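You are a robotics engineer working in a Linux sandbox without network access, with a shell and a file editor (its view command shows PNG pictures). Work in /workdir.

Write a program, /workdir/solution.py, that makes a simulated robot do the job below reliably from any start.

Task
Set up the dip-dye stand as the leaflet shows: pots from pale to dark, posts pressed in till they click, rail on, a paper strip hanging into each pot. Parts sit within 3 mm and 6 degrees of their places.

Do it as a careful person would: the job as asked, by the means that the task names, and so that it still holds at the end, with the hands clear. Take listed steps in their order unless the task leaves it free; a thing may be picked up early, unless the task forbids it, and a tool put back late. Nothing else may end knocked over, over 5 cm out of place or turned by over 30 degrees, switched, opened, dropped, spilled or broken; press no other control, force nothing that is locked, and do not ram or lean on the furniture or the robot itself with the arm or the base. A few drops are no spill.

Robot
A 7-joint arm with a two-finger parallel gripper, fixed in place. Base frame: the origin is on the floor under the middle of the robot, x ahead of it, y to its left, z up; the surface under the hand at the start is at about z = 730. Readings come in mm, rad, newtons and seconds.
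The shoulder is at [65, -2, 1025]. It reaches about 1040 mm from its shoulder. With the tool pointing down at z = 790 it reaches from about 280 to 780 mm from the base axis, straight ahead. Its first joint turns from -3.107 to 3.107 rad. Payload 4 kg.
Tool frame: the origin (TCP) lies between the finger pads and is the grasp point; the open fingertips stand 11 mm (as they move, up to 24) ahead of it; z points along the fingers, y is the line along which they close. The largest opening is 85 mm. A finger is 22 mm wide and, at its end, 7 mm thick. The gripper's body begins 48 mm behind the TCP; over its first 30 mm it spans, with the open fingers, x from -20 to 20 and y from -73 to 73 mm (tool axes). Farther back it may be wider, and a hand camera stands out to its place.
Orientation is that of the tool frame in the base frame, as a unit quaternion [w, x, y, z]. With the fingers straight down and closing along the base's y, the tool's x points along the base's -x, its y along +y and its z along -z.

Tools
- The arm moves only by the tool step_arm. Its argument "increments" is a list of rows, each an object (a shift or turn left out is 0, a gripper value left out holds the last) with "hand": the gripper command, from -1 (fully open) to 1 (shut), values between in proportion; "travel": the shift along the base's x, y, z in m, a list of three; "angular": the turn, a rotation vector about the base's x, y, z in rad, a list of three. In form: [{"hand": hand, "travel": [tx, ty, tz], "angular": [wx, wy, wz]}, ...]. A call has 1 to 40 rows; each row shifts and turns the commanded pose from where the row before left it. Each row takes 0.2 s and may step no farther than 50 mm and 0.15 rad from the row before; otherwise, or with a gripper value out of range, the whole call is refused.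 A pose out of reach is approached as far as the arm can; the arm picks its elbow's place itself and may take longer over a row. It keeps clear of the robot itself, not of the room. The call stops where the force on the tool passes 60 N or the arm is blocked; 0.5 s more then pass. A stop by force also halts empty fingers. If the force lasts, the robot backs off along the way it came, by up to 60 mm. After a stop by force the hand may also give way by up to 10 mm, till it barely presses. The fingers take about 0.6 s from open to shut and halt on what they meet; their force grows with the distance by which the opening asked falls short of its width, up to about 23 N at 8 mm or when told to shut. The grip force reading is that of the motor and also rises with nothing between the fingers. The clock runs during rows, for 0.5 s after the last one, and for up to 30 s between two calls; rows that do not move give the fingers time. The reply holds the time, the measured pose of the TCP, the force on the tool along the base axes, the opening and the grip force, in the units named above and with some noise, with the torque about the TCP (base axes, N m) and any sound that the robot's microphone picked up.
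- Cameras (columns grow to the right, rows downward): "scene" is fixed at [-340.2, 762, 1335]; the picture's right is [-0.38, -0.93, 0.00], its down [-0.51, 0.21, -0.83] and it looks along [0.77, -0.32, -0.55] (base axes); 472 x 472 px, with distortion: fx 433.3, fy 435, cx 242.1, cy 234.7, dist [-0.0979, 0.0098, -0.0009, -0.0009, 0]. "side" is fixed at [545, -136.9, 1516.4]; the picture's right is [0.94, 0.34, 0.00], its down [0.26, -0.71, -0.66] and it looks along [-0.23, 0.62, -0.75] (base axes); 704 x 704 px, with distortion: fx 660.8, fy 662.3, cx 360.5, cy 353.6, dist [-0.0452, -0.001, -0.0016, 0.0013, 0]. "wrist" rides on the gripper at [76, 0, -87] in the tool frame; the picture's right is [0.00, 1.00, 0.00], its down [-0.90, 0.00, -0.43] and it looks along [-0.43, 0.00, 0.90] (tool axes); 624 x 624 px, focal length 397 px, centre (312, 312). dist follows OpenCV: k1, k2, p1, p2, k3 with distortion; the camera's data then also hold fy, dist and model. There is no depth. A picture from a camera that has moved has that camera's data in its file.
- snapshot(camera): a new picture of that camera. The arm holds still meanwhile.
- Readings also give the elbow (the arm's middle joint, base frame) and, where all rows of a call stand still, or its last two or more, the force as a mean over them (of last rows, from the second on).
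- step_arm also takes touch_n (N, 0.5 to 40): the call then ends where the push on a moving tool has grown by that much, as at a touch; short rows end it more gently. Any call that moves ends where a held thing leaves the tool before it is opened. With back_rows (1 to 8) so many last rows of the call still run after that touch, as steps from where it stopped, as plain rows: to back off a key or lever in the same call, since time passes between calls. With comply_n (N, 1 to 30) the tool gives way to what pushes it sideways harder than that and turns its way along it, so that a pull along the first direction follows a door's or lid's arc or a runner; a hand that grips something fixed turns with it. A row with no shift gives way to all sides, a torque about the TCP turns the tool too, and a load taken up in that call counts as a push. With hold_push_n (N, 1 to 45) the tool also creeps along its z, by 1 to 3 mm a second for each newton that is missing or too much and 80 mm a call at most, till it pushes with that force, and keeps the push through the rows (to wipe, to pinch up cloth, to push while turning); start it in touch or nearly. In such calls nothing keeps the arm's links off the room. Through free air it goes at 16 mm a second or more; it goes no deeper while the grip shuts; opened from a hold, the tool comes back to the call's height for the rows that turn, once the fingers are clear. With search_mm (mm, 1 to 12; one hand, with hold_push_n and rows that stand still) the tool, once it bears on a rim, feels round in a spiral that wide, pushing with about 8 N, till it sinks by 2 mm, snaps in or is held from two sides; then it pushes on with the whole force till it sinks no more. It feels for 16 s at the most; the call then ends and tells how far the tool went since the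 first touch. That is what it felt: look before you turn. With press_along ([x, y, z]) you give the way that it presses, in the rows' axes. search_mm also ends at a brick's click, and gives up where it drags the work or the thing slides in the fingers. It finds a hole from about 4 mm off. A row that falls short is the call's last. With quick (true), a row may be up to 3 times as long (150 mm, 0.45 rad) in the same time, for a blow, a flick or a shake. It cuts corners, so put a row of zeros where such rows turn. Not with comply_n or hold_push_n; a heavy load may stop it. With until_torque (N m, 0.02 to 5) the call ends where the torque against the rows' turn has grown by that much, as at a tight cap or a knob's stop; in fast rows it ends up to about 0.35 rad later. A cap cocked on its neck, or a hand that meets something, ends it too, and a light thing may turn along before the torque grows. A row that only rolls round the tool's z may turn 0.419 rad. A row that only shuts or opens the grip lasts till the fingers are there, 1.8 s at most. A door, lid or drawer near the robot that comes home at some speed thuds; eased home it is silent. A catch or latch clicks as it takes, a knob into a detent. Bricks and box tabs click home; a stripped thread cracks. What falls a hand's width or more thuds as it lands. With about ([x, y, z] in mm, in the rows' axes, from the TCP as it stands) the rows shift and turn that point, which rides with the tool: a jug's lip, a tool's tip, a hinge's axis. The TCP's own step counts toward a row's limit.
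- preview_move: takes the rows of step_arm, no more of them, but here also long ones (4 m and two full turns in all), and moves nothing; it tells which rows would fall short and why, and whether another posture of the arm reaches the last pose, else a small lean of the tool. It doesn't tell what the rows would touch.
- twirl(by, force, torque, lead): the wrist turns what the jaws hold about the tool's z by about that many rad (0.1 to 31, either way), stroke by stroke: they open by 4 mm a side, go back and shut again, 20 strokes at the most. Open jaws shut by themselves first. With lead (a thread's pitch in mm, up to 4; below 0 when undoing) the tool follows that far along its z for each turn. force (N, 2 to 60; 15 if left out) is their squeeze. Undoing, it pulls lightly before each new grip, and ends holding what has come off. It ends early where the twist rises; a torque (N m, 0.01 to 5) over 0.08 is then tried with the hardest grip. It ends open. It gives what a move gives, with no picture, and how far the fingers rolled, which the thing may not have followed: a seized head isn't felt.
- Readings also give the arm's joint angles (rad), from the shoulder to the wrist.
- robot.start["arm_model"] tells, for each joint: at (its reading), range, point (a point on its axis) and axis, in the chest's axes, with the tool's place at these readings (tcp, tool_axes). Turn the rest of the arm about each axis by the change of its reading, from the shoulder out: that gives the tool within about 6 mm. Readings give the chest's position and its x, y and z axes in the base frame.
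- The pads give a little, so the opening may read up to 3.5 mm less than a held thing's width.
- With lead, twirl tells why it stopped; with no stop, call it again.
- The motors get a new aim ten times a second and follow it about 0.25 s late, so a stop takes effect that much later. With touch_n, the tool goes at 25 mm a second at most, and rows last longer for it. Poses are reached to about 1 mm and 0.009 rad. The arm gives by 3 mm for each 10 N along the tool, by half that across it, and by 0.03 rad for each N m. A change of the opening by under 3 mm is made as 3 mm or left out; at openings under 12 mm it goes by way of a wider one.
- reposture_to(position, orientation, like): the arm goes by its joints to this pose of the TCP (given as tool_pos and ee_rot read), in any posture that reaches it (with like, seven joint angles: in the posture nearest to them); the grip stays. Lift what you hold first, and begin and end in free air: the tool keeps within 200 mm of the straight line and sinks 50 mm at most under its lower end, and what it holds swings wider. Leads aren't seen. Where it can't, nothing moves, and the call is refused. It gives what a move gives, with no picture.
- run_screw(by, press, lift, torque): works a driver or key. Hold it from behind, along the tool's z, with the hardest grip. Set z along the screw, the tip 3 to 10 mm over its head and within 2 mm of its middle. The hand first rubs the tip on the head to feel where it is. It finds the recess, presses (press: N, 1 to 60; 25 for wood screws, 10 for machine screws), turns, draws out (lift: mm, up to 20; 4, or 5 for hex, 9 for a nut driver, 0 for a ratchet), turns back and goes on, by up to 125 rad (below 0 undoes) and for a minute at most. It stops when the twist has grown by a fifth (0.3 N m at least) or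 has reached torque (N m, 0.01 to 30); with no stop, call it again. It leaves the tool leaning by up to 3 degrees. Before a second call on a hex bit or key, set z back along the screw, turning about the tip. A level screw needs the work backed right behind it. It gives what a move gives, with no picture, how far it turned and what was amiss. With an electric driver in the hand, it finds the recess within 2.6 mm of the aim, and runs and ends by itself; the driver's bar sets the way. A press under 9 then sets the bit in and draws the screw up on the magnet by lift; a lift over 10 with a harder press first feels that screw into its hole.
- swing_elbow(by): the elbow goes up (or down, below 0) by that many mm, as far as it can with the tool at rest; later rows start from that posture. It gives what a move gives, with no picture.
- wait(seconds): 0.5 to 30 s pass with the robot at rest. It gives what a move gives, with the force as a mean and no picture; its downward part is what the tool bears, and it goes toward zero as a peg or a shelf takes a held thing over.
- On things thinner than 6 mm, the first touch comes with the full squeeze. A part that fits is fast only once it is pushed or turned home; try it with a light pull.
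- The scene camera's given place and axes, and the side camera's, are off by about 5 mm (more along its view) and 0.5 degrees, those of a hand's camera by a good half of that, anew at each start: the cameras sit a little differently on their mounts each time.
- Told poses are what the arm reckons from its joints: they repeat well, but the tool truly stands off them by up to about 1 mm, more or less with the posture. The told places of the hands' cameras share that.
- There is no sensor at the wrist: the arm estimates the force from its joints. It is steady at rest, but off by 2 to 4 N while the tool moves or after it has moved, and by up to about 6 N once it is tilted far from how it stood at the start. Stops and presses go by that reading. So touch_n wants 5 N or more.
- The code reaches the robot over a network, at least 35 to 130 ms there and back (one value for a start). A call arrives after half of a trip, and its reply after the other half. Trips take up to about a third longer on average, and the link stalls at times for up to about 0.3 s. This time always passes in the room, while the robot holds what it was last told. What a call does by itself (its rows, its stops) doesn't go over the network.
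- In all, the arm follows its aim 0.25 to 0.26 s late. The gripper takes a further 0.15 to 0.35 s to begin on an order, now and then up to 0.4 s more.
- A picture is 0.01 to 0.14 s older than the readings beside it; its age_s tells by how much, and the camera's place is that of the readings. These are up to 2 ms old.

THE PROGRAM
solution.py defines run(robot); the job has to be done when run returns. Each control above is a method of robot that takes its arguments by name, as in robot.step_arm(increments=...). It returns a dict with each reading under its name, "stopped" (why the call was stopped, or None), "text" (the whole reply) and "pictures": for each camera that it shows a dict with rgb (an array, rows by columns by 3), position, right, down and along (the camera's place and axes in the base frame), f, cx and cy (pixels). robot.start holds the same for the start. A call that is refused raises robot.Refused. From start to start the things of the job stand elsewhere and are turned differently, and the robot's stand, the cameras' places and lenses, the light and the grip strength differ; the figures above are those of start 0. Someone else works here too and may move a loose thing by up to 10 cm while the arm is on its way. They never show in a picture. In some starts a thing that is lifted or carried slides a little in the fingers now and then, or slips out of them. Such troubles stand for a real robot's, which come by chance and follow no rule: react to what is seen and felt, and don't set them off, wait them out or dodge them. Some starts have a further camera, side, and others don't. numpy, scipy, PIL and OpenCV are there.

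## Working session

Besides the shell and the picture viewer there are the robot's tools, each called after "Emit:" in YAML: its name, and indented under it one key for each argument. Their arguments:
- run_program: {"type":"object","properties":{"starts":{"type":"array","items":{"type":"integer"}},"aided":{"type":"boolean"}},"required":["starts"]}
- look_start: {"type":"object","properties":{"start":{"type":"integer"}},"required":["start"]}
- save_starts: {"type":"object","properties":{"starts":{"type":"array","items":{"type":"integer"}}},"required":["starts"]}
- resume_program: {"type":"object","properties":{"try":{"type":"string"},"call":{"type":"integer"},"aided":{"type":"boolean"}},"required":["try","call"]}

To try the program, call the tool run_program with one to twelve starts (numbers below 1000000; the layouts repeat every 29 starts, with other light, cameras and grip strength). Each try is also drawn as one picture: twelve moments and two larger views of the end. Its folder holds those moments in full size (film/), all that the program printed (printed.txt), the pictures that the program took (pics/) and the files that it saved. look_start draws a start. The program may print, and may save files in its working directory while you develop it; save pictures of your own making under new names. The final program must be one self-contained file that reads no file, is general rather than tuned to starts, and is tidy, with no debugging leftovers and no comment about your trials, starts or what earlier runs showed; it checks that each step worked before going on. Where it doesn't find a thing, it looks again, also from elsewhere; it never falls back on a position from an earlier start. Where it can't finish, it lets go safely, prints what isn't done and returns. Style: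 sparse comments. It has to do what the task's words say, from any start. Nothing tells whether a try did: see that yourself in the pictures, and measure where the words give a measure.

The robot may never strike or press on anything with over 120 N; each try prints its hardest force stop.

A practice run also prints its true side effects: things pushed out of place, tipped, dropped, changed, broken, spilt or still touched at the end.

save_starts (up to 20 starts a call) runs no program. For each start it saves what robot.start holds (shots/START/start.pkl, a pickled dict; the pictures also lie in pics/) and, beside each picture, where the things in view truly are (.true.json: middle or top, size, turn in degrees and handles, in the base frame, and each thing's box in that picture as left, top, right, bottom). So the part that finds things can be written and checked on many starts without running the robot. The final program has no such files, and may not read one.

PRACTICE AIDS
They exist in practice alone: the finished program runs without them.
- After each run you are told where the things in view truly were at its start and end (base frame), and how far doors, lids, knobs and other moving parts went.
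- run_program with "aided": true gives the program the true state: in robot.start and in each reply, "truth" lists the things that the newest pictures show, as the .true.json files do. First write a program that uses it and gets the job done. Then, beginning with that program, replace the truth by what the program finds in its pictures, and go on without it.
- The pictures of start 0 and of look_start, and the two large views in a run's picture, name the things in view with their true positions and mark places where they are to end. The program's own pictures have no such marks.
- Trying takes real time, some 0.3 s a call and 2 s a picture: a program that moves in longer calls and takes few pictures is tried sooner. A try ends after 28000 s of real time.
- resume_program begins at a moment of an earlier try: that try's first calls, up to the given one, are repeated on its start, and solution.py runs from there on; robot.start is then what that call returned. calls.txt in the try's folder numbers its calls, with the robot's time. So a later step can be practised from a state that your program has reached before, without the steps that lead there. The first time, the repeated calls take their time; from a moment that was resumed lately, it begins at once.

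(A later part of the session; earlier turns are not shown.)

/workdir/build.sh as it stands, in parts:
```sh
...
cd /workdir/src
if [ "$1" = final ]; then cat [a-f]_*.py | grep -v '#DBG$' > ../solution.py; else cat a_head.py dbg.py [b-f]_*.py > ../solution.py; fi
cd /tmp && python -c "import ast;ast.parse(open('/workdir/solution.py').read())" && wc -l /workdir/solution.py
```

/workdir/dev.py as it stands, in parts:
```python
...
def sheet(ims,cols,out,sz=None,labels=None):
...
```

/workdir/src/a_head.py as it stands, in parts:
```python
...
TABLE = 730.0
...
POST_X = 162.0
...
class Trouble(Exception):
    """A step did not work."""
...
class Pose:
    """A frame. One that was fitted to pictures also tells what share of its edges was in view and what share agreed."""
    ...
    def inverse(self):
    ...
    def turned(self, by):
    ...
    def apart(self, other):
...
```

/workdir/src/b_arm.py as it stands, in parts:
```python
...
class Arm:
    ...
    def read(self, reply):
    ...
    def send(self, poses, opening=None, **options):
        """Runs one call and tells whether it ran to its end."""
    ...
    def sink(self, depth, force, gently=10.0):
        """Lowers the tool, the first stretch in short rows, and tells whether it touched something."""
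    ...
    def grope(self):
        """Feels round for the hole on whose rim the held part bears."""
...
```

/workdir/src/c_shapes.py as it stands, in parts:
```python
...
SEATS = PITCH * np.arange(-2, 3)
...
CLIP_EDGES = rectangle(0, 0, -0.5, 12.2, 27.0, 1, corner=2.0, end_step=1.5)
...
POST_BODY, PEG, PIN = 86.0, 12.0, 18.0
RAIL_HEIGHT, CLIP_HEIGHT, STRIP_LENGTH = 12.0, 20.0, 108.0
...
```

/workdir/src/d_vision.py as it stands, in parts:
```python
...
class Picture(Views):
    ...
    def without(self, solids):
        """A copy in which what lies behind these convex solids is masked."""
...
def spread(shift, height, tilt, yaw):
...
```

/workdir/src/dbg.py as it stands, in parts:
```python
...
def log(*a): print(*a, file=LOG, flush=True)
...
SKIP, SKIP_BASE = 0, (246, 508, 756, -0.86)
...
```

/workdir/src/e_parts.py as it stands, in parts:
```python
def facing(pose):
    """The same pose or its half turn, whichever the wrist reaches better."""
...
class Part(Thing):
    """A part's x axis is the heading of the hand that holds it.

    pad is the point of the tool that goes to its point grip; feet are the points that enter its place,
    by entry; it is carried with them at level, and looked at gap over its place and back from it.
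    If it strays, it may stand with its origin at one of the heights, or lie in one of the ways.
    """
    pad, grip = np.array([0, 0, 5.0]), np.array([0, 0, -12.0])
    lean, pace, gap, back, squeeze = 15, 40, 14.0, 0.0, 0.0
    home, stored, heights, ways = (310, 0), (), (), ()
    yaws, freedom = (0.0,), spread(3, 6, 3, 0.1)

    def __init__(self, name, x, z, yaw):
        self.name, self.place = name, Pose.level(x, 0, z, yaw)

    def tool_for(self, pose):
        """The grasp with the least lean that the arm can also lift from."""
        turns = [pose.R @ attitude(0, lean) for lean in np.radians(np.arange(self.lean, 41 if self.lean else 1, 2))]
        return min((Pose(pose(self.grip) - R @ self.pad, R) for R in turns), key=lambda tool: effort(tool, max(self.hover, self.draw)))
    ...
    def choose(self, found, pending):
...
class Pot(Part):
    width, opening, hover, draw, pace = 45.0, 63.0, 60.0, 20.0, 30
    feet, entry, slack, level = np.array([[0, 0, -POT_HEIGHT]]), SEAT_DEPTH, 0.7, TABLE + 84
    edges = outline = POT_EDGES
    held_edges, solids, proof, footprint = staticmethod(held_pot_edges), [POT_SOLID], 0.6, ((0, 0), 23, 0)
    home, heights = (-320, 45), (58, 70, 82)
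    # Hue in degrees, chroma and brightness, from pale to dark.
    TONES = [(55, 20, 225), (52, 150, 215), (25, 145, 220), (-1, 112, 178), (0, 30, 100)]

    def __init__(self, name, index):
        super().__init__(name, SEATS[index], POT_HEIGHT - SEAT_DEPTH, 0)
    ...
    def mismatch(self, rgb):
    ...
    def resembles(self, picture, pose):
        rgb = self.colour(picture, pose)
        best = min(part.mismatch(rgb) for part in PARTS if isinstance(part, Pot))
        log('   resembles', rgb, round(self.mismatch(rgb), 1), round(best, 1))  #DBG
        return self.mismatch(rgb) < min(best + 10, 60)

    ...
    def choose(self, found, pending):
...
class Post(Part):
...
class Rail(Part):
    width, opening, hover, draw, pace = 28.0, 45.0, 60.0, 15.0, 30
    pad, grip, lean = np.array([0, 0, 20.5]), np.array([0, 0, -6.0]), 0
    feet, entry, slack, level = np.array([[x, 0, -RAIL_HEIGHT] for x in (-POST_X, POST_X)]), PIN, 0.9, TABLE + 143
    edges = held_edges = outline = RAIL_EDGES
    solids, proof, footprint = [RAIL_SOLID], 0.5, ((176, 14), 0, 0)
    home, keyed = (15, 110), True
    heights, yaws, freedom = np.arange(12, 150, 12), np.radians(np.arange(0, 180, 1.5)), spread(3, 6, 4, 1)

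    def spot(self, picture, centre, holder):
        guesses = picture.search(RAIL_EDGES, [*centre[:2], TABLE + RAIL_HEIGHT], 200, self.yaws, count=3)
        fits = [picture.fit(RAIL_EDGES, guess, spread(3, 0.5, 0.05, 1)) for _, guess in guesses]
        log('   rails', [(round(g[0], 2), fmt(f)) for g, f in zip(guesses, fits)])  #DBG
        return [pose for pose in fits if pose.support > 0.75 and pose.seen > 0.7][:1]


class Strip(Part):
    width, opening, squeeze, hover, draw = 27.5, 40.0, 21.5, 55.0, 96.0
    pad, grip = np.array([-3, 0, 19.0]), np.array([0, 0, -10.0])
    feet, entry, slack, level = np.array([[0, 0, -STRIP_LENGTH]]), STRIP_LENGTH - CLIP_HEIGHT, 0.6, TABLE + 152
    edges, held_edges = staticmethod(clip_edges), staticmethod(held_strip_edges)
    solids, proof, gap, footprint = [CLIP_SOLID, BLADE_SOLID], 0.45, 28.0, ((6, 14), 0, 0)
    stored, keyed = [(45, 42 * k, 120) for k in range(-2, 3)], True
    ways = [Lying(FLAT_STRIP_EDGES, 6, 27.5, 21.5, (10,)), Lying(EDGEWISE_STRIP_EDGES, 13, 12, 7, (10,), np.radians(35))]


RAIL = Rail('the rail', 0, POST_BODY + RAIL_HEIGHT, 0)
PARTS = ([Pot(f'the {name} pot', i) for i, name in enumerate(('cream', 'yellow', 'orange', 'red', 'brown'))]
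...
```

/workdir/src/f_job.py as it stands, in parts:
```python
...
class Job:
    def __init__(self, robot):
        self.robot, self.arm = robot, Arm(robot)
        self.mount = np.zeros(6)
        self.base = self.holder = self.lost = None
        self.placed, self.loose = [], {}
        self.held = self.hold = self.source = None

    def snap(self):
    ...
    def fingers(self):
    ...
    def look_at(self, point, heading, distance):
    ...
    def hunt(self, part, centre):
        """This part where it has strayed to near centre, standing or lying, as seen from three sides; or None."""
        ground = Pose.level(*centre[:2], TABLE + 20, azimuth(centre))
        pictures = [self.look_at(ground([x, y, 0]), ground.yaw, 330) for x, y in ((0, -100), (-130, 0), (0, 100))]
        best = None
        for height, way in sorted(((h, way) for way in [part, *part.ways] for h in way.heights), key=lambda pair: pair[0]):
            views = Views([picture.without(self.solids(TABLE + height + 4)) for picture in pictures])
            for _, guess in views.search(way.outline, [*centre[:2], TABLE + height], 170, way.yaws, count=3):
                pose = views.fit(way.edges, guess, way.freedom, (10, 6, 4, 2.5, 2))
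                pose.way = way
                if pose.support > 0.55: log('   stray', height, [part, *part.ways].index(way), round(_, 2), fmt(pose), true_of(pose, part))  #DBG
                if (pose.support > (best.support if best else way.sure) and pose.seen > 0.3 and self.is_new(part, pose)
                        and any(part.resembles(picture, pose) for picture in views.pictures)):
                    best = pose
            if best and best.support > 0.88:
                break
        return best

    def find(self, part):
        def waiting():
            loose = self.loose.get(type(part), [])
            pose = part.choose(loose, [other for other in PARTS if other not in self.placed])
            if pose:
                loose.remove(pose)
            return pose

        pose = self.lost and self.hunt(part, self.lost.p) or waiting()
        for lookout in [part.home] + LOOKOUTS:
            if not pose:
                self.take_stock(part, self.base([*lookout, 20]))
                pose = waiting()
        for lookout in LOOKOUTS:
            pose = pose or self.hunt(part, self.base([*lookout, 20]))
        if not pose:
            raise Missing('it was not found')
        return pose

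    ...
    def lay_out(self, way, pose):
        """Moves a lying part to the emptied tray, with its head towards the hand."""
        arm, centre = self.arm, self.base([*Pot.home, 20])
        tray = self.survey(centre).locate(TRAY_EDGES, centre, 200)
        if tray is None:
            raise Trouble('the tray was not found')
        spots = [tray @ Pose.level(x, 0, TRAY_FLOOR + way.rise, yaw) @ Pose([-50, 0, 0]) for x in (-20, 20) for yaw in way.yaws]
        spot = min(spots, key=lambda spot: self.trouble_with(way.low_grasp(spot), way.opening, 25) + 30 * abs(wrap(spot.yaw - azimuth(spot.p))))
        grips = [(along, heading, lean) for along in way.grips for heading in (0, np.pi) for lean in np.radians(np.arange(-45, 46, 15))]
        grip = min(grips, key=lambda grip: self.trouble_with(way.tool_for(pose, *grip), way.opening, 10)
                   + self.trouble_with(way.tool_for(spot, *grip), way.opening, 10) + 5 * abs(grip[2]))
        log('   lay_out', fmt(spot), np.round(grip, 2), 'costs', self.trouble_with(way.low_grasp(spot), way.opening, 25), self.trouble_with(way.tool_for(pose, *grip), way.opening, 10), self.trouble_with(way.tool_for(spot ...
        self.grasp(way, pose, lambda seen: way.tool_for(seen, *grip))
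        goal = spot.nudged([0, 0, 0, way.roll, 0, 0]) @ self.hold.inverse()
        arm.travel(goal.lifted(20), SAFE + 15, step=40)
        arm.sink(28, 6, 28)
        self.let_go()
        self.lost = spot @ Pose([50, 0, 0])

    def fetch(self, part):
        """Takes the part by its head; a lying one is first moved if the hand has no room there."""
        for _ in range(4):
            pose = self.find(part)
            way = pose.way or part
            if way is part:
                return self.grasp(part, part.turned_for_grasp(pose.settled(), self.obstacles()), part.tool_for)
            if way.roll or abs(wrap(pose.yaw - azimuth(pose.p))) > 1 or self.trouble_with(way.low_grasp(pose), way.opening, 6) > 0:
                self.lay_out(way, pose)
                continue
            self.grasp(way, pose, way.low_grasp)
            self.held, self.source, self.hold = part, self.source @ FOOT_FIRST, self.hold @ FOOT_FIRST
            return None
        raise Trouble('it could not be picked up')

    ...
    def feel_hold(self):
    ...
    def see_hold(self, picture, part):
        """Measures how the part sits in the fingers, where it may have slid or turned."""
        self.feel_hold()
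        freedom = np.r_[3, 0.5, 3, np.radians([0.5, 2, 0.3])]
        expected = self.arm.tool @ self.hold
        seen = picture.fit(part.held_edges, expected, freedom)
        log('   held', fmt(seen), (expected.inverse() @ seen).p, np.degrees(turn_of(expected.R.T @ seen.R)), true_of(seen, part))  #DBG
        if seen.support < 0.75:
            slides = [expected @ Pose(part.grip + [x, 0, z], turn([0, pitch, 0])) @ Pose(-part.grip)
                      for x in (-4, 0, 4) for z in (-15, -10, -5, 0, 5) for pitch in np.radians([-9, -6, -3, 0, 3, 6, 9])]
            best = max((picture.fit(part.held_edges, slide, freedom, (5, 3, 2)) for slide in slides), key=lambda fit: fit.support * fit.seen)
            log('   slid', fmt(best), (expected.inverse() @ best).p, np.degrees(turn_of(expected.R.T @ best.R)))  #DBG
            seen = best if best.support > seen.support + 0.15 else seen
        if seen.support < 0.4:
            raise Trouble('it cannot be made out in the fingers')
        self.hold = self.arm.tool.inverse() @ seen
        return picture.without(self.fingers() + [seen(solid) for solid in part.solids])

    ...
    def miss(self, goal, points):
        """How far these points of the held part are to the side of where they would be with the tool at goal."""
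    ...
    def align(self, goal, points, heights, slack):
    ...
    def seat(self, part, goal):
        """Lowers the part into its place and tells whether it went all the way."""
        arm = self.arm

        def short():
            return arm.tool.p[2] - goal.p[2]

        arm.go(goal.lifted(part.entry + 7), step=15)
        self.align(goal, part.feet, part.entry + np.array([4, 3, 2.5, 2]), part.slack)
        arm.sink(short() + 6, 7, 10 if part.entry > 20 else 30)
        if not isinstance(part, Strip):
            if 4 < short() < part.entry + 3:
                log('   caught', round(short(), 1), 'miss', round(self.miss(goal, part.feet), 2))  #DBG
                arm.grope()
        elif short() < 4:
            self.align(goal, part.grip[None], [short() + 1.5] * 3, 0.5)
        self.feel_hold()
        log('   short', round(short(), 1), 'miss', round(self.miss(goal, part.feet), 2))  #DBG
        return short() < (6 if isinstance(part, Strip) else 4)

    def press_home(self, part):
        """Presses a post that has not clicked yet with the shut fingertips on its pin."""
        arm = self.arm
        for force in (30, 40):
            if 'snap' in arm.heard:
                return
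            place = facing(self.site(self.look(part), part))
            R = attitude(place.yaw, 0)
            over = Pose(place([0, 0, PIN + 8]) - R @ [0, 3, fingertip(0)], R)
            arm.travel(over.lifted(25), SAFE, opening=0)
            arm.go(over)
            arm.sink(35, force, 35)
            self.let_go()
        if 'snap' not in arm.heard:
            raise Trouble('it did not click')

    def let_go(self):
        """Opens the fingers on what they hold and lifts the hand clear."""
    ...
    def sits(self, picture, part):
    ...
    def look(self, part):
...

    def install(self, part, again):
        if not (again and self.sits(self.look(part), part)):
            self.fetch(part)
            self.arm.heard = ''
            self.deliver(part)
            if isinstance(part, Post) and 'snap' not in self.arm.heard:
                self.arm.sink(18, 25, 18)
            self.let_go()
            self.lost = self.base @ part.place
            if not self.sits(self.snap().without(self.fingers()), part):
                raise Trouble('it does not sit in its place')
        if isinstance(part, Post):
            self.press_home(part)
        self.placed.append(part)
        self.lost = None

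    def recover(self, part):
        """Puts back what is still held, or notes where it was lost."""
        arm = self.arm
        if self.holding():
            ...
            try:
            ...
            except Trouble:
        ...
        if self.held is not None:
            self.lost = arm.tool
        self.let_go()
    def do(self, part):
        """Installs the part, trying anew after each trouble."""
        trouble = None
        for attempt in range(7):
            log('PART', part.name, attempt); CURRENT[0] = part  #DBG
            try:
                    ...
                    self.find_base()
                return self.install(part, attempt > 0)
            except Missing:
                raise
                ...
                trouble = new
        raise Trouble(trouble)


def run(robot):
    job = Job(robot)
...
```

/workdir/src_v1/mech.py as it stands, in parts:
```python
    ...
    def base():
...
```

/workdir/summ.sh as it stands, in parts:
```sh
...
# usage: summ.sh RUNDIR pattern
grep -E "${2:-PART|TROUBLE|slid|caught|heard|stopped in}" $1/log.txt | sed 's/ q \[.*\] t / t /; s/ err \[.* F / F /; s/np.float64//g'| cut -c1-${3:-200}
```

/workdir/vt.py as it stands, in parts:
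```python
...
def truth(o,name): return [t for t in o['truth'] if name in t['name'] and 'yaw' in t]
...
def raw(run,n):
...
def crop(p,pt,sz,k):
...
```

```bash
cd /workdir; python - <<'E'
f=open('/workdir/src/f_job.py').read()
def rep(a,b,cnt=1):
    global f
    assert f.count(a)>=1,a
    f=f.replace(a,b)
rep("self.base = self.holder = self.lost = None\n        self.placed, self.loose = [], {}","self.base = self.holder = None\n        self.placed, self.loose, self.lost = set(), {}, {}")
rep('''        for height, way in sorted(((h, way) for way in [part, *part.ways] for h in way.heights), key=lambda pair: pair[0]):
''','''        lying = sorted(((height, way) for way in part.ways for height in way.heights), key=lambda pair: pair[0])
        for height, way in [(height, part) for height in part.heights] + lying:
''')
rep("pose = self.lost and self.hunt(part, self.lost.p) or waiting()","pose = part in self.lost and self.hunt(part, self.lost[part].p) or waiting()")
rep('''        self.let_go()
        self.lost = spot @ Pose([50, 0, 0])
''','''        self.let_go()
        return spot @ Pose([50, 0, 0])
''')
rep('"""Moves a lying part to the emptied tray, with its head towards the hand."""','"""Moves a lying part to the emptied tray, with its head towards the robot, and tells where."""')
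rep("                self.lay_out(way, pose)\n","                self.lost[part] = self.lay_out(way, pose)\n")
rep("freedom = np.r_[3, 0.5, 3, np.radians([0.5, 2, 0.3])]","freedom = np.r_[3, 0.5, 1.5, np.radians([0.5, 2, 0.3])]")
rep('''for x in (-4, 0, 4) for z in (-15, -10, -5, 0, 5) for pitch in np.radians([-9, -6, -3, 0, 3, 6, 9])]''','''for x in (-4, 0, 4) for z in range(-25, 0, 4) for pitch in np.radians(range(-12, 13, 3))]''')
old=f[f.index("        if not isinstance(part, Strip):\n            if 4 <"):f.index("    def press_home")]
rep(old,'''        if part.leeway < short() < part.entry + 3 and not isinstance(part, Strip):
            log('   caught', round(short(), 1), 'miss', round(self.miss(goal, part.feet), 2))  #DBG
            arm.grope()
        self.feel_hold()
        log('   short', round(short(), 1), 'miss', round(self.miss(goal, part.feet), 2))  #DBG
        if short() > part.leeway:
            return False
        if isinstance(part, Strip):
            self.align(goal, part.grip[None], [short() + 1.5] * 3, 0.5)
        return True

''')
old=f[f.index("    def install"):f.index("    def recover")]
rep(old,'''    def install(self, part):
        lost = self.lost.get(part)
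        if not (lost and lost.apart(self.base @ part.place) < 120 and self.sits(self.look(part), part)):
            self.fetch(part)
            self.arm.heard = ''
            self.deliver(part)
            if isinstance(part, Post) and 'snap' not in self.arm.heard:
                self.arm.sink(18, 25, 18)
            self.let_go()
            self.lost[part] = self.base @ part.place
            if not self.sits(self.snap().without(self.fingers()), part):
                raise Trouble('it does not sit in its place')
        if isinstance(part, Post):
            self.press_home(part)
        self.placed.add(part)

    def review(self, stage):
        """Strikes those parts of a finished stage off the placed ones that no longer sit."""
        picture = self.look_at(self.base @ stage[len(stage) // 2].place).p, facing(self.base.turned(np.pi / 2)).yaw, 260)
        self.placed -= {part for part in stage if not self.sits(picture, part)}

'''.replace("self.look_at(self.base @ stage[len(stage) // 2].place).p,","self.look_at(self.base(stage[len(stage) // 2].place.p),"))
rep("self.lost = arm.tool","self.lost[part] = arm.tool")
rep('''                return self.install(part, attempt > 0)
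''','''                self.install(part)
                if part in (POTS[-1], STRIPS[-1]):
                    self.review(POTS if part in POTS else STRIPS)
                return
''')
rep("for attempt in range(7):\n            log('PART', part.name, attempt)","for _ in range(7):\n            log('PART', part.name, _)")
old=f[f.index("def run(robot)"):]
rep(old,'''    def pending(self):
        return [part for part in PARTS if part not in self.placed]


def run(robot):
    job = Job(robot)
    job.placed = set(PARTS[:SKIP])  #DBG
    try:
        for _ in range(2 * len(PARTS)):
            if job.pending():
                job.do(job.pending()[0])
    except Trouble as trouble:
        print('Stopped:', trouble)
        with contextlib.suppress(Trouble, robot.Refused):
            job.recover(job.pending()[0] if job.pending() else STRIPS[-1])
    print('Not done: ' + ', '.join(part.name for part in job.pending()) if job.pending() else 'The stand is set up.')
''')
f=f.replace("raise Trouble(trouble)\n\n\n    def pending","raise Trouble(trouble)\n\n    def pending")
rep("part.choose(loose, [other for other in PARTS if other not in self.placed])","part.choose(loose, self.pending())")
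open('/workdir/src/f_job.py','w').write(f)

f=open('/workdir/src/e_parts.py').read()
rep("SEAT_DEPTH, 0.7, TABLE + 84","SEAT_DEPTH, 0.7, TABLE + 104")
rep("PIN, 0.9, TABLE + 143","PIN, 0.9, TABLE + 158")
rep("lean, pace, gap, back, squeeze = 15, 40, 14.0, 0.0, 0.0","lean, pace, gap, back, squeeze, leeway = 15, 40, 14.0, 0.0, 0.0, 4.0")
rep("freedom = (0.0,), spread(3, 6, 3, 0.1)","freedom = (0.0,), spread(3, 6, 3, 4)")
rep("    stored, keyed = [(45, 42 * k, 120) for k in range(-2, 3)], True\n","    stored, keyed, leeway = [(45, 42 * k, 120) for k in range(-2, 3)], True, 10.0\n    outline, heights, yaws = CLIP_EDGES, (120, 140), np.radians(np.arange(0, 180, 6))\n")
old=f[f.index("RAIL = Rail("):]
rep(old,'''POTS = [Pot(f'the {name} pot', i) for i, name in enumerate(('cream', 'yellow', 'orange', 'red', 'brown'))]
POSTS = [Post(f'the post at the {end} end', x, POST_BODY, np.pi / 2) for end, x in (('pale', -POST_X), ('dark', POST_X))]
RAIL = Rail('the rail', 0, POST_BODY + RAIL_HEIGHT, 0)
STRIPS = [Strip(f'strip {i + 1}', x, POST_BODY + RAIL_HEIGHT + CLIP_HEIGHT, np.pi / 2) for i, x in enumerate(SEATS)]
PARTS = [*POTS, *POSTS, RAIL, *STRIPS]
''')
rep("min(part.mismatch(rgb) for part in PARTS if isinstance(part, Pot))","min(pot.mismatch(rgb) for pot in POTS)")
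open('/workdir/src/e_parts.py','w').write(f)
E
sed -i 's/^SKIP, SKIP_BASE.*/SKIP = 0/' src/dbg.py
cat > src/g_dbg.py <<'E'


DROPS = set()
_deliver = Job.deliver
RNG = np.random.default_rng()
def deliver(self, part):
    k = PARTS.index(part)
    if k in DROPS:
        DROPS.discard(k)
        arm = self.arm
        def cut(poses, opening=None, **o):
            del arm.send
            n = int(RNG.integers(0, len(poses) - 1))
            if n: arm.send(poses[:n])
            arm.send(poses[n:n + 3], part.opening + 5)
            arm.fingers(part.opening + 5)
            log('DROPPED', part.name, n, len(poses), self.base.inverse()(arm.tool.p).round())
            arm.width = 0
            raise Trouble('dropped')
        arm.send = cut
    return _deliver(self, part)
Job.deliver = deliver
E
sed -i 's/\[b-f\]_\*.py >/[b-g]_*.py >/' build.sh; sed -i 's/^DROPS = .*/DROPS = {5, 6}/' src/g_dbg.py; ./build.sh; tail -60 src/f_job.py
```

```text
1236 /workdir/solution.py
    def review(self, stage):
        """Strikes those parts of a finished stage off the placed ones that no longer sit."""
        picture = self.look_at(self.base(stage[len(stage) // 2].place.p), facing(self.base.turned(np.pi / 2)).yaw, 260)
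        self.placed -= {part for part in stage if not self.sits(picture, part)}

    def recover(self, part):
        """Puts back what is still held, or notes where it was lost."""
        arm = self.arm
        if self.holding():
            goal = self.source @ self.hold.inverse()
            try:
                arm.travel(goal.lifted(self.held.draw), max(part.level + np.linalg.norm(self.hold(part.feet.mean(0))), SAFE), step=part.pace)
                arm.sink(self.held.draw + 5, 8)
            except Trouble:
                if self.holding():
                    return
        if self.held is not None:
            self.lost[part] = arm.tool
        self.let_go()

    def do(self, part):
        """Installs the part, trying anew after each trouble."""
        trouble = None
        for _ in range(7):
            log('PART', part.name, _); CURRENT[0] = part  #DBG
            try:
                if trouble:
                    self.recover(part)
                if self.held is not None:
                    continue
                if self.base is None or isinstance(trouble, BaseMoved):
                    self.find_base()
                self.install(part)
                if part in (POTS[-1], STRIPS[-1]):
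                    self.review(POTS if part in POTS else STRIPS)
                return
            except Missing:
                raise
            except (Trouble, self.robot.Refused) as new:
                log('TROUBLE', new)  #DBG
                print('TROUBLE', part.name, new)  #DBG
                trouble = new
        raise Trouble(trouble)

    def pending(self):
        return [part for part in PARTS if part not in self.placed]


def run(robot):
    job = Job(robot)
    job.placed = set(PARTS[:SKIP])  #DBG
    try:
        for _ in range(2 * len(PARTS)):
            if job.pending():
                job.do(job.pending()[0])
    except Trouble as trouble:
        print('Stopped:', trouble)
        with contextlib.suppress(Trouble, robot.Refused):
            job.recover(job.pending()[0] if job.pending() else STRIPS[-1])
    print('Not done: ' + ', '.join(part.name for part in job.pending()) if job.pending() else 'The stand is set up.')
```

Emit:
run_program:
  starts: [35,36]
  aided: true

```text
start 35: the program ran to its end; ended at 800 s after 384 calls; force stops 0; side effects: none; picture: runs/020_start35/film.png
truly, at the start (base frame, mm): dip stand base middle [334.0, 405.0, 743.0], turned -29.0 degrees; cream dye pot middle [196.0, 673.0, 762.0], turned -48.0 degrees; yellow dye pot middle [32.0, 647.0, 762.0], turned -48.0 degrees; orange dye pot middle [92.0, 580.0, 762.0], turned -48.0 degrees; red dye pot middle [136.0, 740.0, 762.0], turned -48.0 degrees; brown dye pot middle [114.0, 660.0, 762.0], turned -48.0 degrees; slotted rail middle [432.0, 502.0, 736.0], turned -43.0 degrees; paper strip middle [535.0, 130.0, 796.0], turned -50.0 degrees; paper strip middle [567.0, 157.0, 796.0], turned -50.0 degrees; paper strip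 middle [599.0, 185.0, 796.0], turned -50.0 degrees; paper strip middle [631.0, 212.0, 796.0], turned -50.0 degrees; paper strip middle [663.0, 239.0, 796.0], turned -50.0 degrees; rail post middle [512.0, 233.0, 799.0], turned -50.0 degrees; rail post middle [565.0, 278.0, 799.0], turned -50.0 degrees; strip holder middle [570.0, 219.0, 780.0], turned -50.0 degrees
truly, at the end (base frame, mm): dip stand base middle [334.0, 405.0, 743.0], turned -29.0 degrees; cream dye pot middle [236.0, 459.0, 774.0], turned 5.0 degrees; yellow dye pot middle [286.0, 431.0, 774.0], turned 11.0 degrees; orange dye pot middle [334.0, 404.0, 774.0], turned 17.0 degrees; red dye pot middle [384.0, 378.0, 774.0], turned 19.0 degrees; brown dye pot middle [433.0, 351.0, 774.0], turned 19.0 degrees; slotted rail middle [432.0, 502.0, 736.0], turned -43.0 degrees; paper strip middle [535.0, 130.0, 796.0], turned -50.0 degrees; paper strip middle [567.0, 157.0, 796.0], turned -50.0 degrees; paper strip middle [599.0, 185.0, 796.0], turned -50.0 degrees; paper strip middle [631.0, 212.0, 796.0], turned -50.0 degrees; paper strip middle [663.0, 239.0, 796.0], turned -50.0 degrees; rail post middle [425.0, 259.0, 753.0], turned -35.0 degrees; rail post middle [192.0, 483.0, 802.0], turned -17.0 degrees; dye tray middle [114.0, 660.0, 736.0], turned -48.0 degrees
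TROUBLE the post at the pale end dropped
TROUBLE the post at the dark end the tray was not found
TROUBLE the post at the dark end the tray was not found
TROUBLE the post at the dark end the tray was not found
TROUBLE the post at the dark end the tray was not found
TROUBLE the post at the dark end the tray was not found
TROUBLE the post at the dark end the tray was not found
TROUBLE the post at the dark end the tray was not found
Stopped: the tray was not found
Not done: the post at the dark end, the rail, strip 1, strip 2, strip 3, strip 4, strip 5

start 36: the program ran to its end; ended at 601 s after 316 calls; force stops 0; side effects: none; picture: runs/020_start36/film.png
truly, at the start (base frame, mm): dip stand base middle [424.0, 404.0, 743.0], turned -41.0 degrees; cream dye pot middle [305.0, 639.0, 762.0], turned -46.0 degrees; yellow dye pot middle [142.0, 605.0, 762.0], turned -46.0 degrees; orange dye pot middle [205.0, 541.0, 762.0], turned -46.0 degrees; red dye pot middle [242.0, 703.0, 762.0], turned -46.0 degrees; brown dye pot middle [223.0, 622.0, 762.0], turned -46.0 degrees; slotted rail middle [536.0, 469.0, 736.0], turned -49.0 degrees; paper strip middle [642.0, 99.0, 796.0], turned -47.0 degrees; paper strip middle [672.0, 127.0, 796.0], turned -47.0 degrees; paper strip middle [703.0, 156.0, 796.0], turned -47.0 degrees; paper strip middle [734.0, 184.0, 796.0], turned -47.0 degrees; paper strip middle [765.0, 213.0, 796.0], turned -47.0 degrees; rail post middle [614.0, 200.0, 799.0], turned -47.0 degrees; rail post middle [665.0, 248.0, 799.0], turned -47.0 degrees; strip holder middle [673.0, 189.0, 780.0], turned -47.0 degrees
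truly, at the end (base frame, mm): dip stand base middle [424.0, 404.0, 743.0], turned -41.0 degrees; cream dye pot middle [341.0, 478.0, 774.0], turned 25.0 degrees; yellow dye pot middle [383.0, 441.0, 774.0], turned 11.0 degrees; orange dye pot middle [424.0, 404.0, 774.0], turned 18.0 degrees; red dye pot middle [466.0, 367.0, 774.0], turned 18.0 degrees; brown dye pot middle [508.0, 330.0, 774.0], turned 17.0 degrees; slotted rail middle [536.0, 469.0, 736.0], turned -49.0 degrees; paper strip middle [642.0, 99.0, 796.0], turned -47.0 degrees; paper strip middle [672.0, 127.0, 796.0], turned -47.0 degrees; paper strip middle [703.0, 156.0, 796.0], turned -47.0 degrees; paper strip middle [734.0, 184.0, 796.0], turned -47.0 degrees; paper strip middle [764.0, 213.0, 796.0], turned -47.0 degrees; rail post middle [250.0, 543.0, 753.0], turned 66.0 degrees; rail post middle [303.0, 511.0, 802.0], turned -21.0 degrees; strip holder middle [672.0, 189.0, 780.0], turned -47.0 degrees; dip stand leaflet middle [678.0, 603.0, 863.0], turned -53.0 degrees
TROUBLE the post at the pale end dropped
TROUBLE the post at the dark end it is not where it was
TROUBLE the post at the dark end something is in the way
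TROUBLE the post at the dark end it is not where it was
TROUBLE the post at the dark end it is not where it was
TROUBLE the post at the dark end it is not where it was
TROUBLE the post at the dark end it is not where it was
TROUBLE the post at the dark end it is not where it was
Stopped: it is not where it was
Not done: the post at the dark end, the rail, strip 1, strip 2, strip 3, strip 4, strip 5
```

```bash
cd /workdir; for r in 020_start35 020_start36; do echo == $r; awk '/DROPPED/,0' runs/$r/log.txt | grep -E "DROP|PART|TROUB|stray|locate|lay_out|recognise \[|NEWPLACE rail|PIC|stopped" | sed 's/np.float64//g; s/ q \[.*\] t / t /' | cut -c1-190 | head -62; done
```

```text
== 020_start35
DROPPED the post at the pale end 6 18 [110. -50. 202.]
TROUBLE dropped
PART the post at the pale end 1
  PIC 35 look_at
   NEWPLACE rail post [425.0, 259.0, 753.0] -35.0 72 was [565.0, 278.0, 799.0]
  PIC 36 look_at
  PIC 37 look_at
   stray 11 1 0.56 [312.4 372.4 753.8] yaw -28.69 tilt 2.54 seen 1.00 sup 0.65 TRUE rail [425.0, 259.0, 753.0] yaw -35.0 tilt 72
   stray 11 1 0.54 [276.8 392.5 742.8] yaw -28.90 tilt 3.66 seen 0.95 sup 0.60 TRUE rail [425.0, 259.0, 753.0] yaw -35.0 tilt 72
   stray 21 1 0.6 [331.4 365.  755.8] yaw -28.77 tilt 0.49 seen 0.98 sup 0.61 TRUE rail [425.0, 259.0, 753.0] yaw -35.0 tilt 72
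   stray 21 1 0.58 [382.4 332.3 757. ] yaw 148.16 tilt 1.54 seen 0.98 sup 0.56 TRUE rail [425.0, 259.0, 753.0] yaw -35.0 tilt 72
  PIC 38 recognise
   recognise [565.3 278.1 838.5] yaw 28.81 tilt 0.05 seen 1.00 sup 0.84 [-0.5 -0.1 -0.7] TRUE rail [565.0, 278.0, 799.0] yaw -50.0 tilt 0
  PIC 39 recognise
   recognise [565.6 278.  838.9] yaw 28.81 tilt 0.04 seen 1.00 sup 0.97 [ 0.3 -0.1  0.4] TRUE rail [565.0, 278.0, 799.0] yaw -50.0 tilt 0
  PIC 40 deliver
   NEWPLACE rail post [185.0, 470.0, 926.0] -17.0 0 was [425.0, 259.0, 753.0]
  PIC 41 deliver
   NEWPLACE rail post [185.0, 469.0, 828.0] -17.0 0 was [185.0, 470.0, 926.0]
  send 14 {'touch_n': 7} None to [191.8 482.2 828.6] err [0.3 0.4 5.8] [-0.23  0.26 -0.23] F [-0.1, -2.2, 1.0] w 17.7 t 215.3 stopped in row 14: TOUCH
  send 12 {'touch_n': 25} None to [192.1 482.6 816.4] err [ 0.  -0.4 16.2] [ 0.14 -0.05  0.1 ] F [-1.2, -2.5, -0.2] w 17.7 t 218.0 heard: snap | stopped in row 11: TOUCH
  PIC 42 install
   NEWPLACE rail post [192.0, 483.0, 802.0] -17.0 0 was [185.0, 469.0, 828.0]
PART the post at the dark end 0
  PIC 43 look_at
   locate 0.69 [569.8 219.  729.9] yaw -49.59 tilt 0.01 seen 1.00 sup 0.89
  PIC 44 look_at
   locate 0.39 [376.9 414.9 730.1] yaw 47.55 tilt 0.00 seen 1.00 sup 0.38
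   locate 0.38 [340.3 448.7 729.9] yaw 51.57 tilt 0.00 seen 1.00 sup 0.26
   locate 0.38 [414.7 391.4 730. ] yaw 61.25 tilt 0.00 seen 1.00 sup 0.40
  PIC 45 look_at
   locate 0.35 [120.6 653.7 730.2] yaw 131.95 tilt 0.01 seen 0.95 sup 0.39
   locate 0.29 [105.  671.1 730. ] yaw -48.03 tilt 0.01 seen 1.00 sup 0.27
   locate 0.28 [267.1 518.4 730. ] yaw 49.39 tilt 0.00 seen 0.79 sup 0.22
  PIC 46 look_at
   locate 0.64 [569.9 219.1 730. ] yaw -49.61 tilt 0.01 seen 0.95 sup 0.84
  PIC 47 look_at
   locate 0.35 [339.4 451.  730.1] yaw -123.58 tilt 0.00 seen 0.82 sup 0.23
   locate 0.34 [299.4 474.6 730. ] yaw -120.30 tilt 0.00 seen 0.89 sup 0.22
   locate 0.34 [277.7 450.8 729.9] yaw 61.24 tilt 0.01 seen 0.88 sup 0.40
  PIC 48 look_at
   locate 0.52 [570.2 219.5 729.7] yaw -49.59 tilt 0.00 seen 0.78 sup 0.83
  PIC 49 look_at
   locate 0.35 [457.  703.8 730. ] yaw -138.42 tilt 0.00 seen 1.00 sup 0.30
   locate 0.35 [416.2 591.7 730. ] yaw -140.00 tilt 0.00 seen 1.00 sup 0.22
   locate 0.34 [435.1 572.5 730. ] yaw -139.88 tilt 0.00 seen 0.98 sup 0.21
  PIC 50 look_at
   locate 0.42 [505.1 502.6 729.9] yaw 43.49 tilt 0.00 seen 1.00 sup 0.42
   locate 0.39 [517.3 489.7 729.9] yaw 43.49 tilt 0.00 seen 1.00 sup 0.42
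   locate 0.39 [490.1 518.4 730. ] yaw 43.49 tilt 0.00 seen 1.00 sup 0.42
  PIC 51 look_at
   locate 0.33 [103.4 673.9 730. ] yaw -48.01 tilt 0.00 seen 0.83 sup 0.30
   locate 0.29 [ -7.5 833.5 730. ] yaw -137.94 tilt 0.00 seen 0.73 sup 0.25
   locate 0.27 [ 96.1 663.1 730.2] yaw -47.53 tilt 0.00 seen 0.85 sup 0.26
  PIC 52 look_at
   locate 0.65 [569.7 219.  730. ] yaw -49.62 tilt 0.01 seen 0.87 sup 0.89
  PIC 53 look_at
  PIC 54 look_at
  PIC 55 look_at
  PIC 56 look_at
  PIC 57 look_at
  PIC 58 look_at
== 020_start36
DROPPED the post at the pale end 17 19 [-162.  -17.  202.]
TROUBLE dropped
PART the post at the pale end 1
  PIC 35 look_at
   NEWPLACE rail post [251.0, 541.0, 753.0] 67.0 106 was [665.0, 248.0, 799.0]
  PIC 36 look_at
  PIC 37 look_at
  PIC 38 look_at
   stray 11 1 0.5 [390.5 383.7 751.3] yaw 138.47 tilt 4.35 seen 0.96 sup 0.62 TRUE rail [251.0, 541.0, 753.0] yaw 67.0 tilt 106
   stray 21 1 0.61 [345.5 423.2 753. ] yaw 138.32 tilt 1.94 seen 0.95 sup 0.63 TRUE rail [251.0, 541.0, 753.0] yaw 67.0 tilt 106
   stray 21 1 0.56 [359.2 411.  756.3] yaw 138.29 tilt 1.76 seen 0.91 sup 0.67 TRUE rail [251.0, 541.0, 753.0] yaw 67.0 tilt 106
  PIC 39 recognise
   recognise [664.1 247.6 838. ] yaw 22.28 tilt 0.10 seen 1.00 sup 0.82 [-0.5 -0.1 -1. ] TRUE rail [665.0, 248.0, 799.0] yaw -47.0 tilt 0
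  PIC 40 recognise
   recognise [664.7 247.6 838.8] yaw 22.28 tilt 0.04 seen 1.00 sup 0.92 [ 0.5 -0.   0.8] TRUE rail [665.0, 248.0, 799.0] yaw -47.0 tilt 0
  PIC 41 deliver
   NEWPLACE rail post [293.0, 499.0, 926.0] -21.0 0 was [251.0, 541.0, 753.0]
  PIC 42 deliver
   NEWPLACE rail post [293.0, 499.0, 829.0] -21.0 1 was [293.0, 499.0, 926.0]
  send 14 {'touch_n': 7} None to [301.  509.7 828. ] err [ 0.3 -0.1  6.1] [ 0.1  -0.25  0.11] F [0.4, 0.6, 1.1] w 18.0 t 218.7 stopped in row 14: TOUCH
  PIC 43 install
   NEWPLACE rail post [303.0, 511.0, 802.0] -21.0 0 was [293.0, 499.0, 829.0]
PART the post at the dark end 0
  PIC 44 look_at
   locate 0.66 [671.8 188.7 729.9] yaw -46.97 tilt 0.01 seen 1.00 sup 0.85
  PIC 45 look_at
   locate 0.47 [494.6 366.2 730. ] yaw 45.10 tilt 0.00 seen 0.97 sup 0.27
   locate 0.46 [456.4 405.4 730. ] yaw 46.01 tilt 0.00 seen 1.00 sup 0.30
   locate 0.43 [471.1 391.  730. ] yaw 45.76 tilt 0.00 seen 0.99 sup 0.28
  PIC 46 look_at
   locate 0.36 [392.4 495.9 730. ] yaw -138.42 tilt 0.00 seen 0.72 sup 0.33
   locate 0.31 [378.2 511.9 730. ] yaw -138.15 tilt 0.00 seen 0.80 sup 0.27
   locate 0.3 [369.6 474.2 730. ] yaw 46.28 tilt 0.00 seen 0.64 sup 0.23
  PIC 47 look_at
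   locate 0.66 [672.  188.7 729.9] yaw -46.99 tilt 0.01 seen 1.00 sup 0.83
  PIC 48 look_at
   locate 0.45 [395.8 471.1 730. ] yaw -131.36 tilt 0.00 seen 1.00 sup 0.39
   locate 0.44 [423.1 447.1 730. ] yaw -131.35 tilt 0.01 seen 0.92 sup 0.45
   locate 0.4 [381.1 486.7 730. ] yaw -133.24 tilt 0.00 seen 0.98 sup 0.27
  PIC 49 look_at
   locate 0.5 [671.9 189.1 729.9] yaw -46.93 tilt 0.00 seen 0.65 sup 0.85
  PIC 50 look_at
   locate 0.37 [298.6 802.5 730.1] yaw 134.99 tilt 0.00 seen 0.93 sup 0.28
   locate 0.35 [595.3 655.5 730.2] yaw 36.81 tilt 0.01 seen 0.87 sup 0.46
   locate 0.35 [501.7 590.9 729.9] yaw 37.08 tilt 0.00 seen 0.98 sup 0.34
  PIC 51 look_at
   locate 0.41 [628.8 452.4 730. ] yaw 35.73 tilt 0.00 seen 1.00 sup 0.26
   locate 0.41 [672.  188.4 730.1] yaw -46.97 tilt 0.00 seen 0.67 sup 0.73
  PIC 52 look_at
   locate 0.34 [ 93.3 866.7 729.9] yaw -133.68 tilt 0.00 seen 0.94 sup 0.26
   locate 0.34 [109.1 819.1 730. ] yaw -132.38 tilt 0.00 seen 1.00 sup 0.20
   locate 0.33 [202.6 642.1 730. ] yaw -45.51 tilt 0.00 seen 0.84 sup 0.35
  PIC 53 look_at
   locate 0.67 [671.7 188.8 730. ] yaw -46.97 tilt 0.01 seen 0.89 sup 0.90
  PIC 54 recognise
   recognise [613.3 203.1 838.5] yaw 20.13 tilt 0.02 seen 1.00 sup 0.21 [ 0.6  0.5 -0.4] TRUE rail [303.0, 511.0, 802.0] yaw -21.0 tilt 0
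TROUBLE it is not where it was
PART the post at the dark end 1
  PIC 55 look_at
   locate 0.67 [671.7 189.  729.9] yaw -46.97 tilt 0.01 seen 1.00 sup 0.82
  PIC 56 look_at
   locate 0.47 [497.2 363.8 730. ] yaw 45.14 tilt 0.00 seen 0.98 sup 0.30
```

```bash
cd /workdir; python - <<'E'
from vt import *
ims=[]
for run,n in (('020_start35',35),('020_start35',36),('020_start35',37),('020_start36',35),('020_start36',36),('020_start36',37)):
    p=raw(run,n); t=[t for t in truth(p.o,'post') if t['centre'][2]<790]
    c=t[0]['centre'] if t else c
    ims.append(crop(p,c,220,2))
sheet(ims,3,'pics/a.png')
E
grep -n "locate" runs/020_start35/log.txt | tail -3
```

```text
802:   locate 0.94 [112.6 658.5 730. ] yaw 131.96 tilt 0.00 seen 1.00 sup 0.53
803:   locate 0.49 [ 49.3 600.9 730. ] yaw 134.98 tilt 0.00 seen 1.00 sup 0.37
804:   locate 0.47 [ 97.6 645.1 730. ] yaw 131.97 tilt 0.00 seen 1.00 sup 0.30
```

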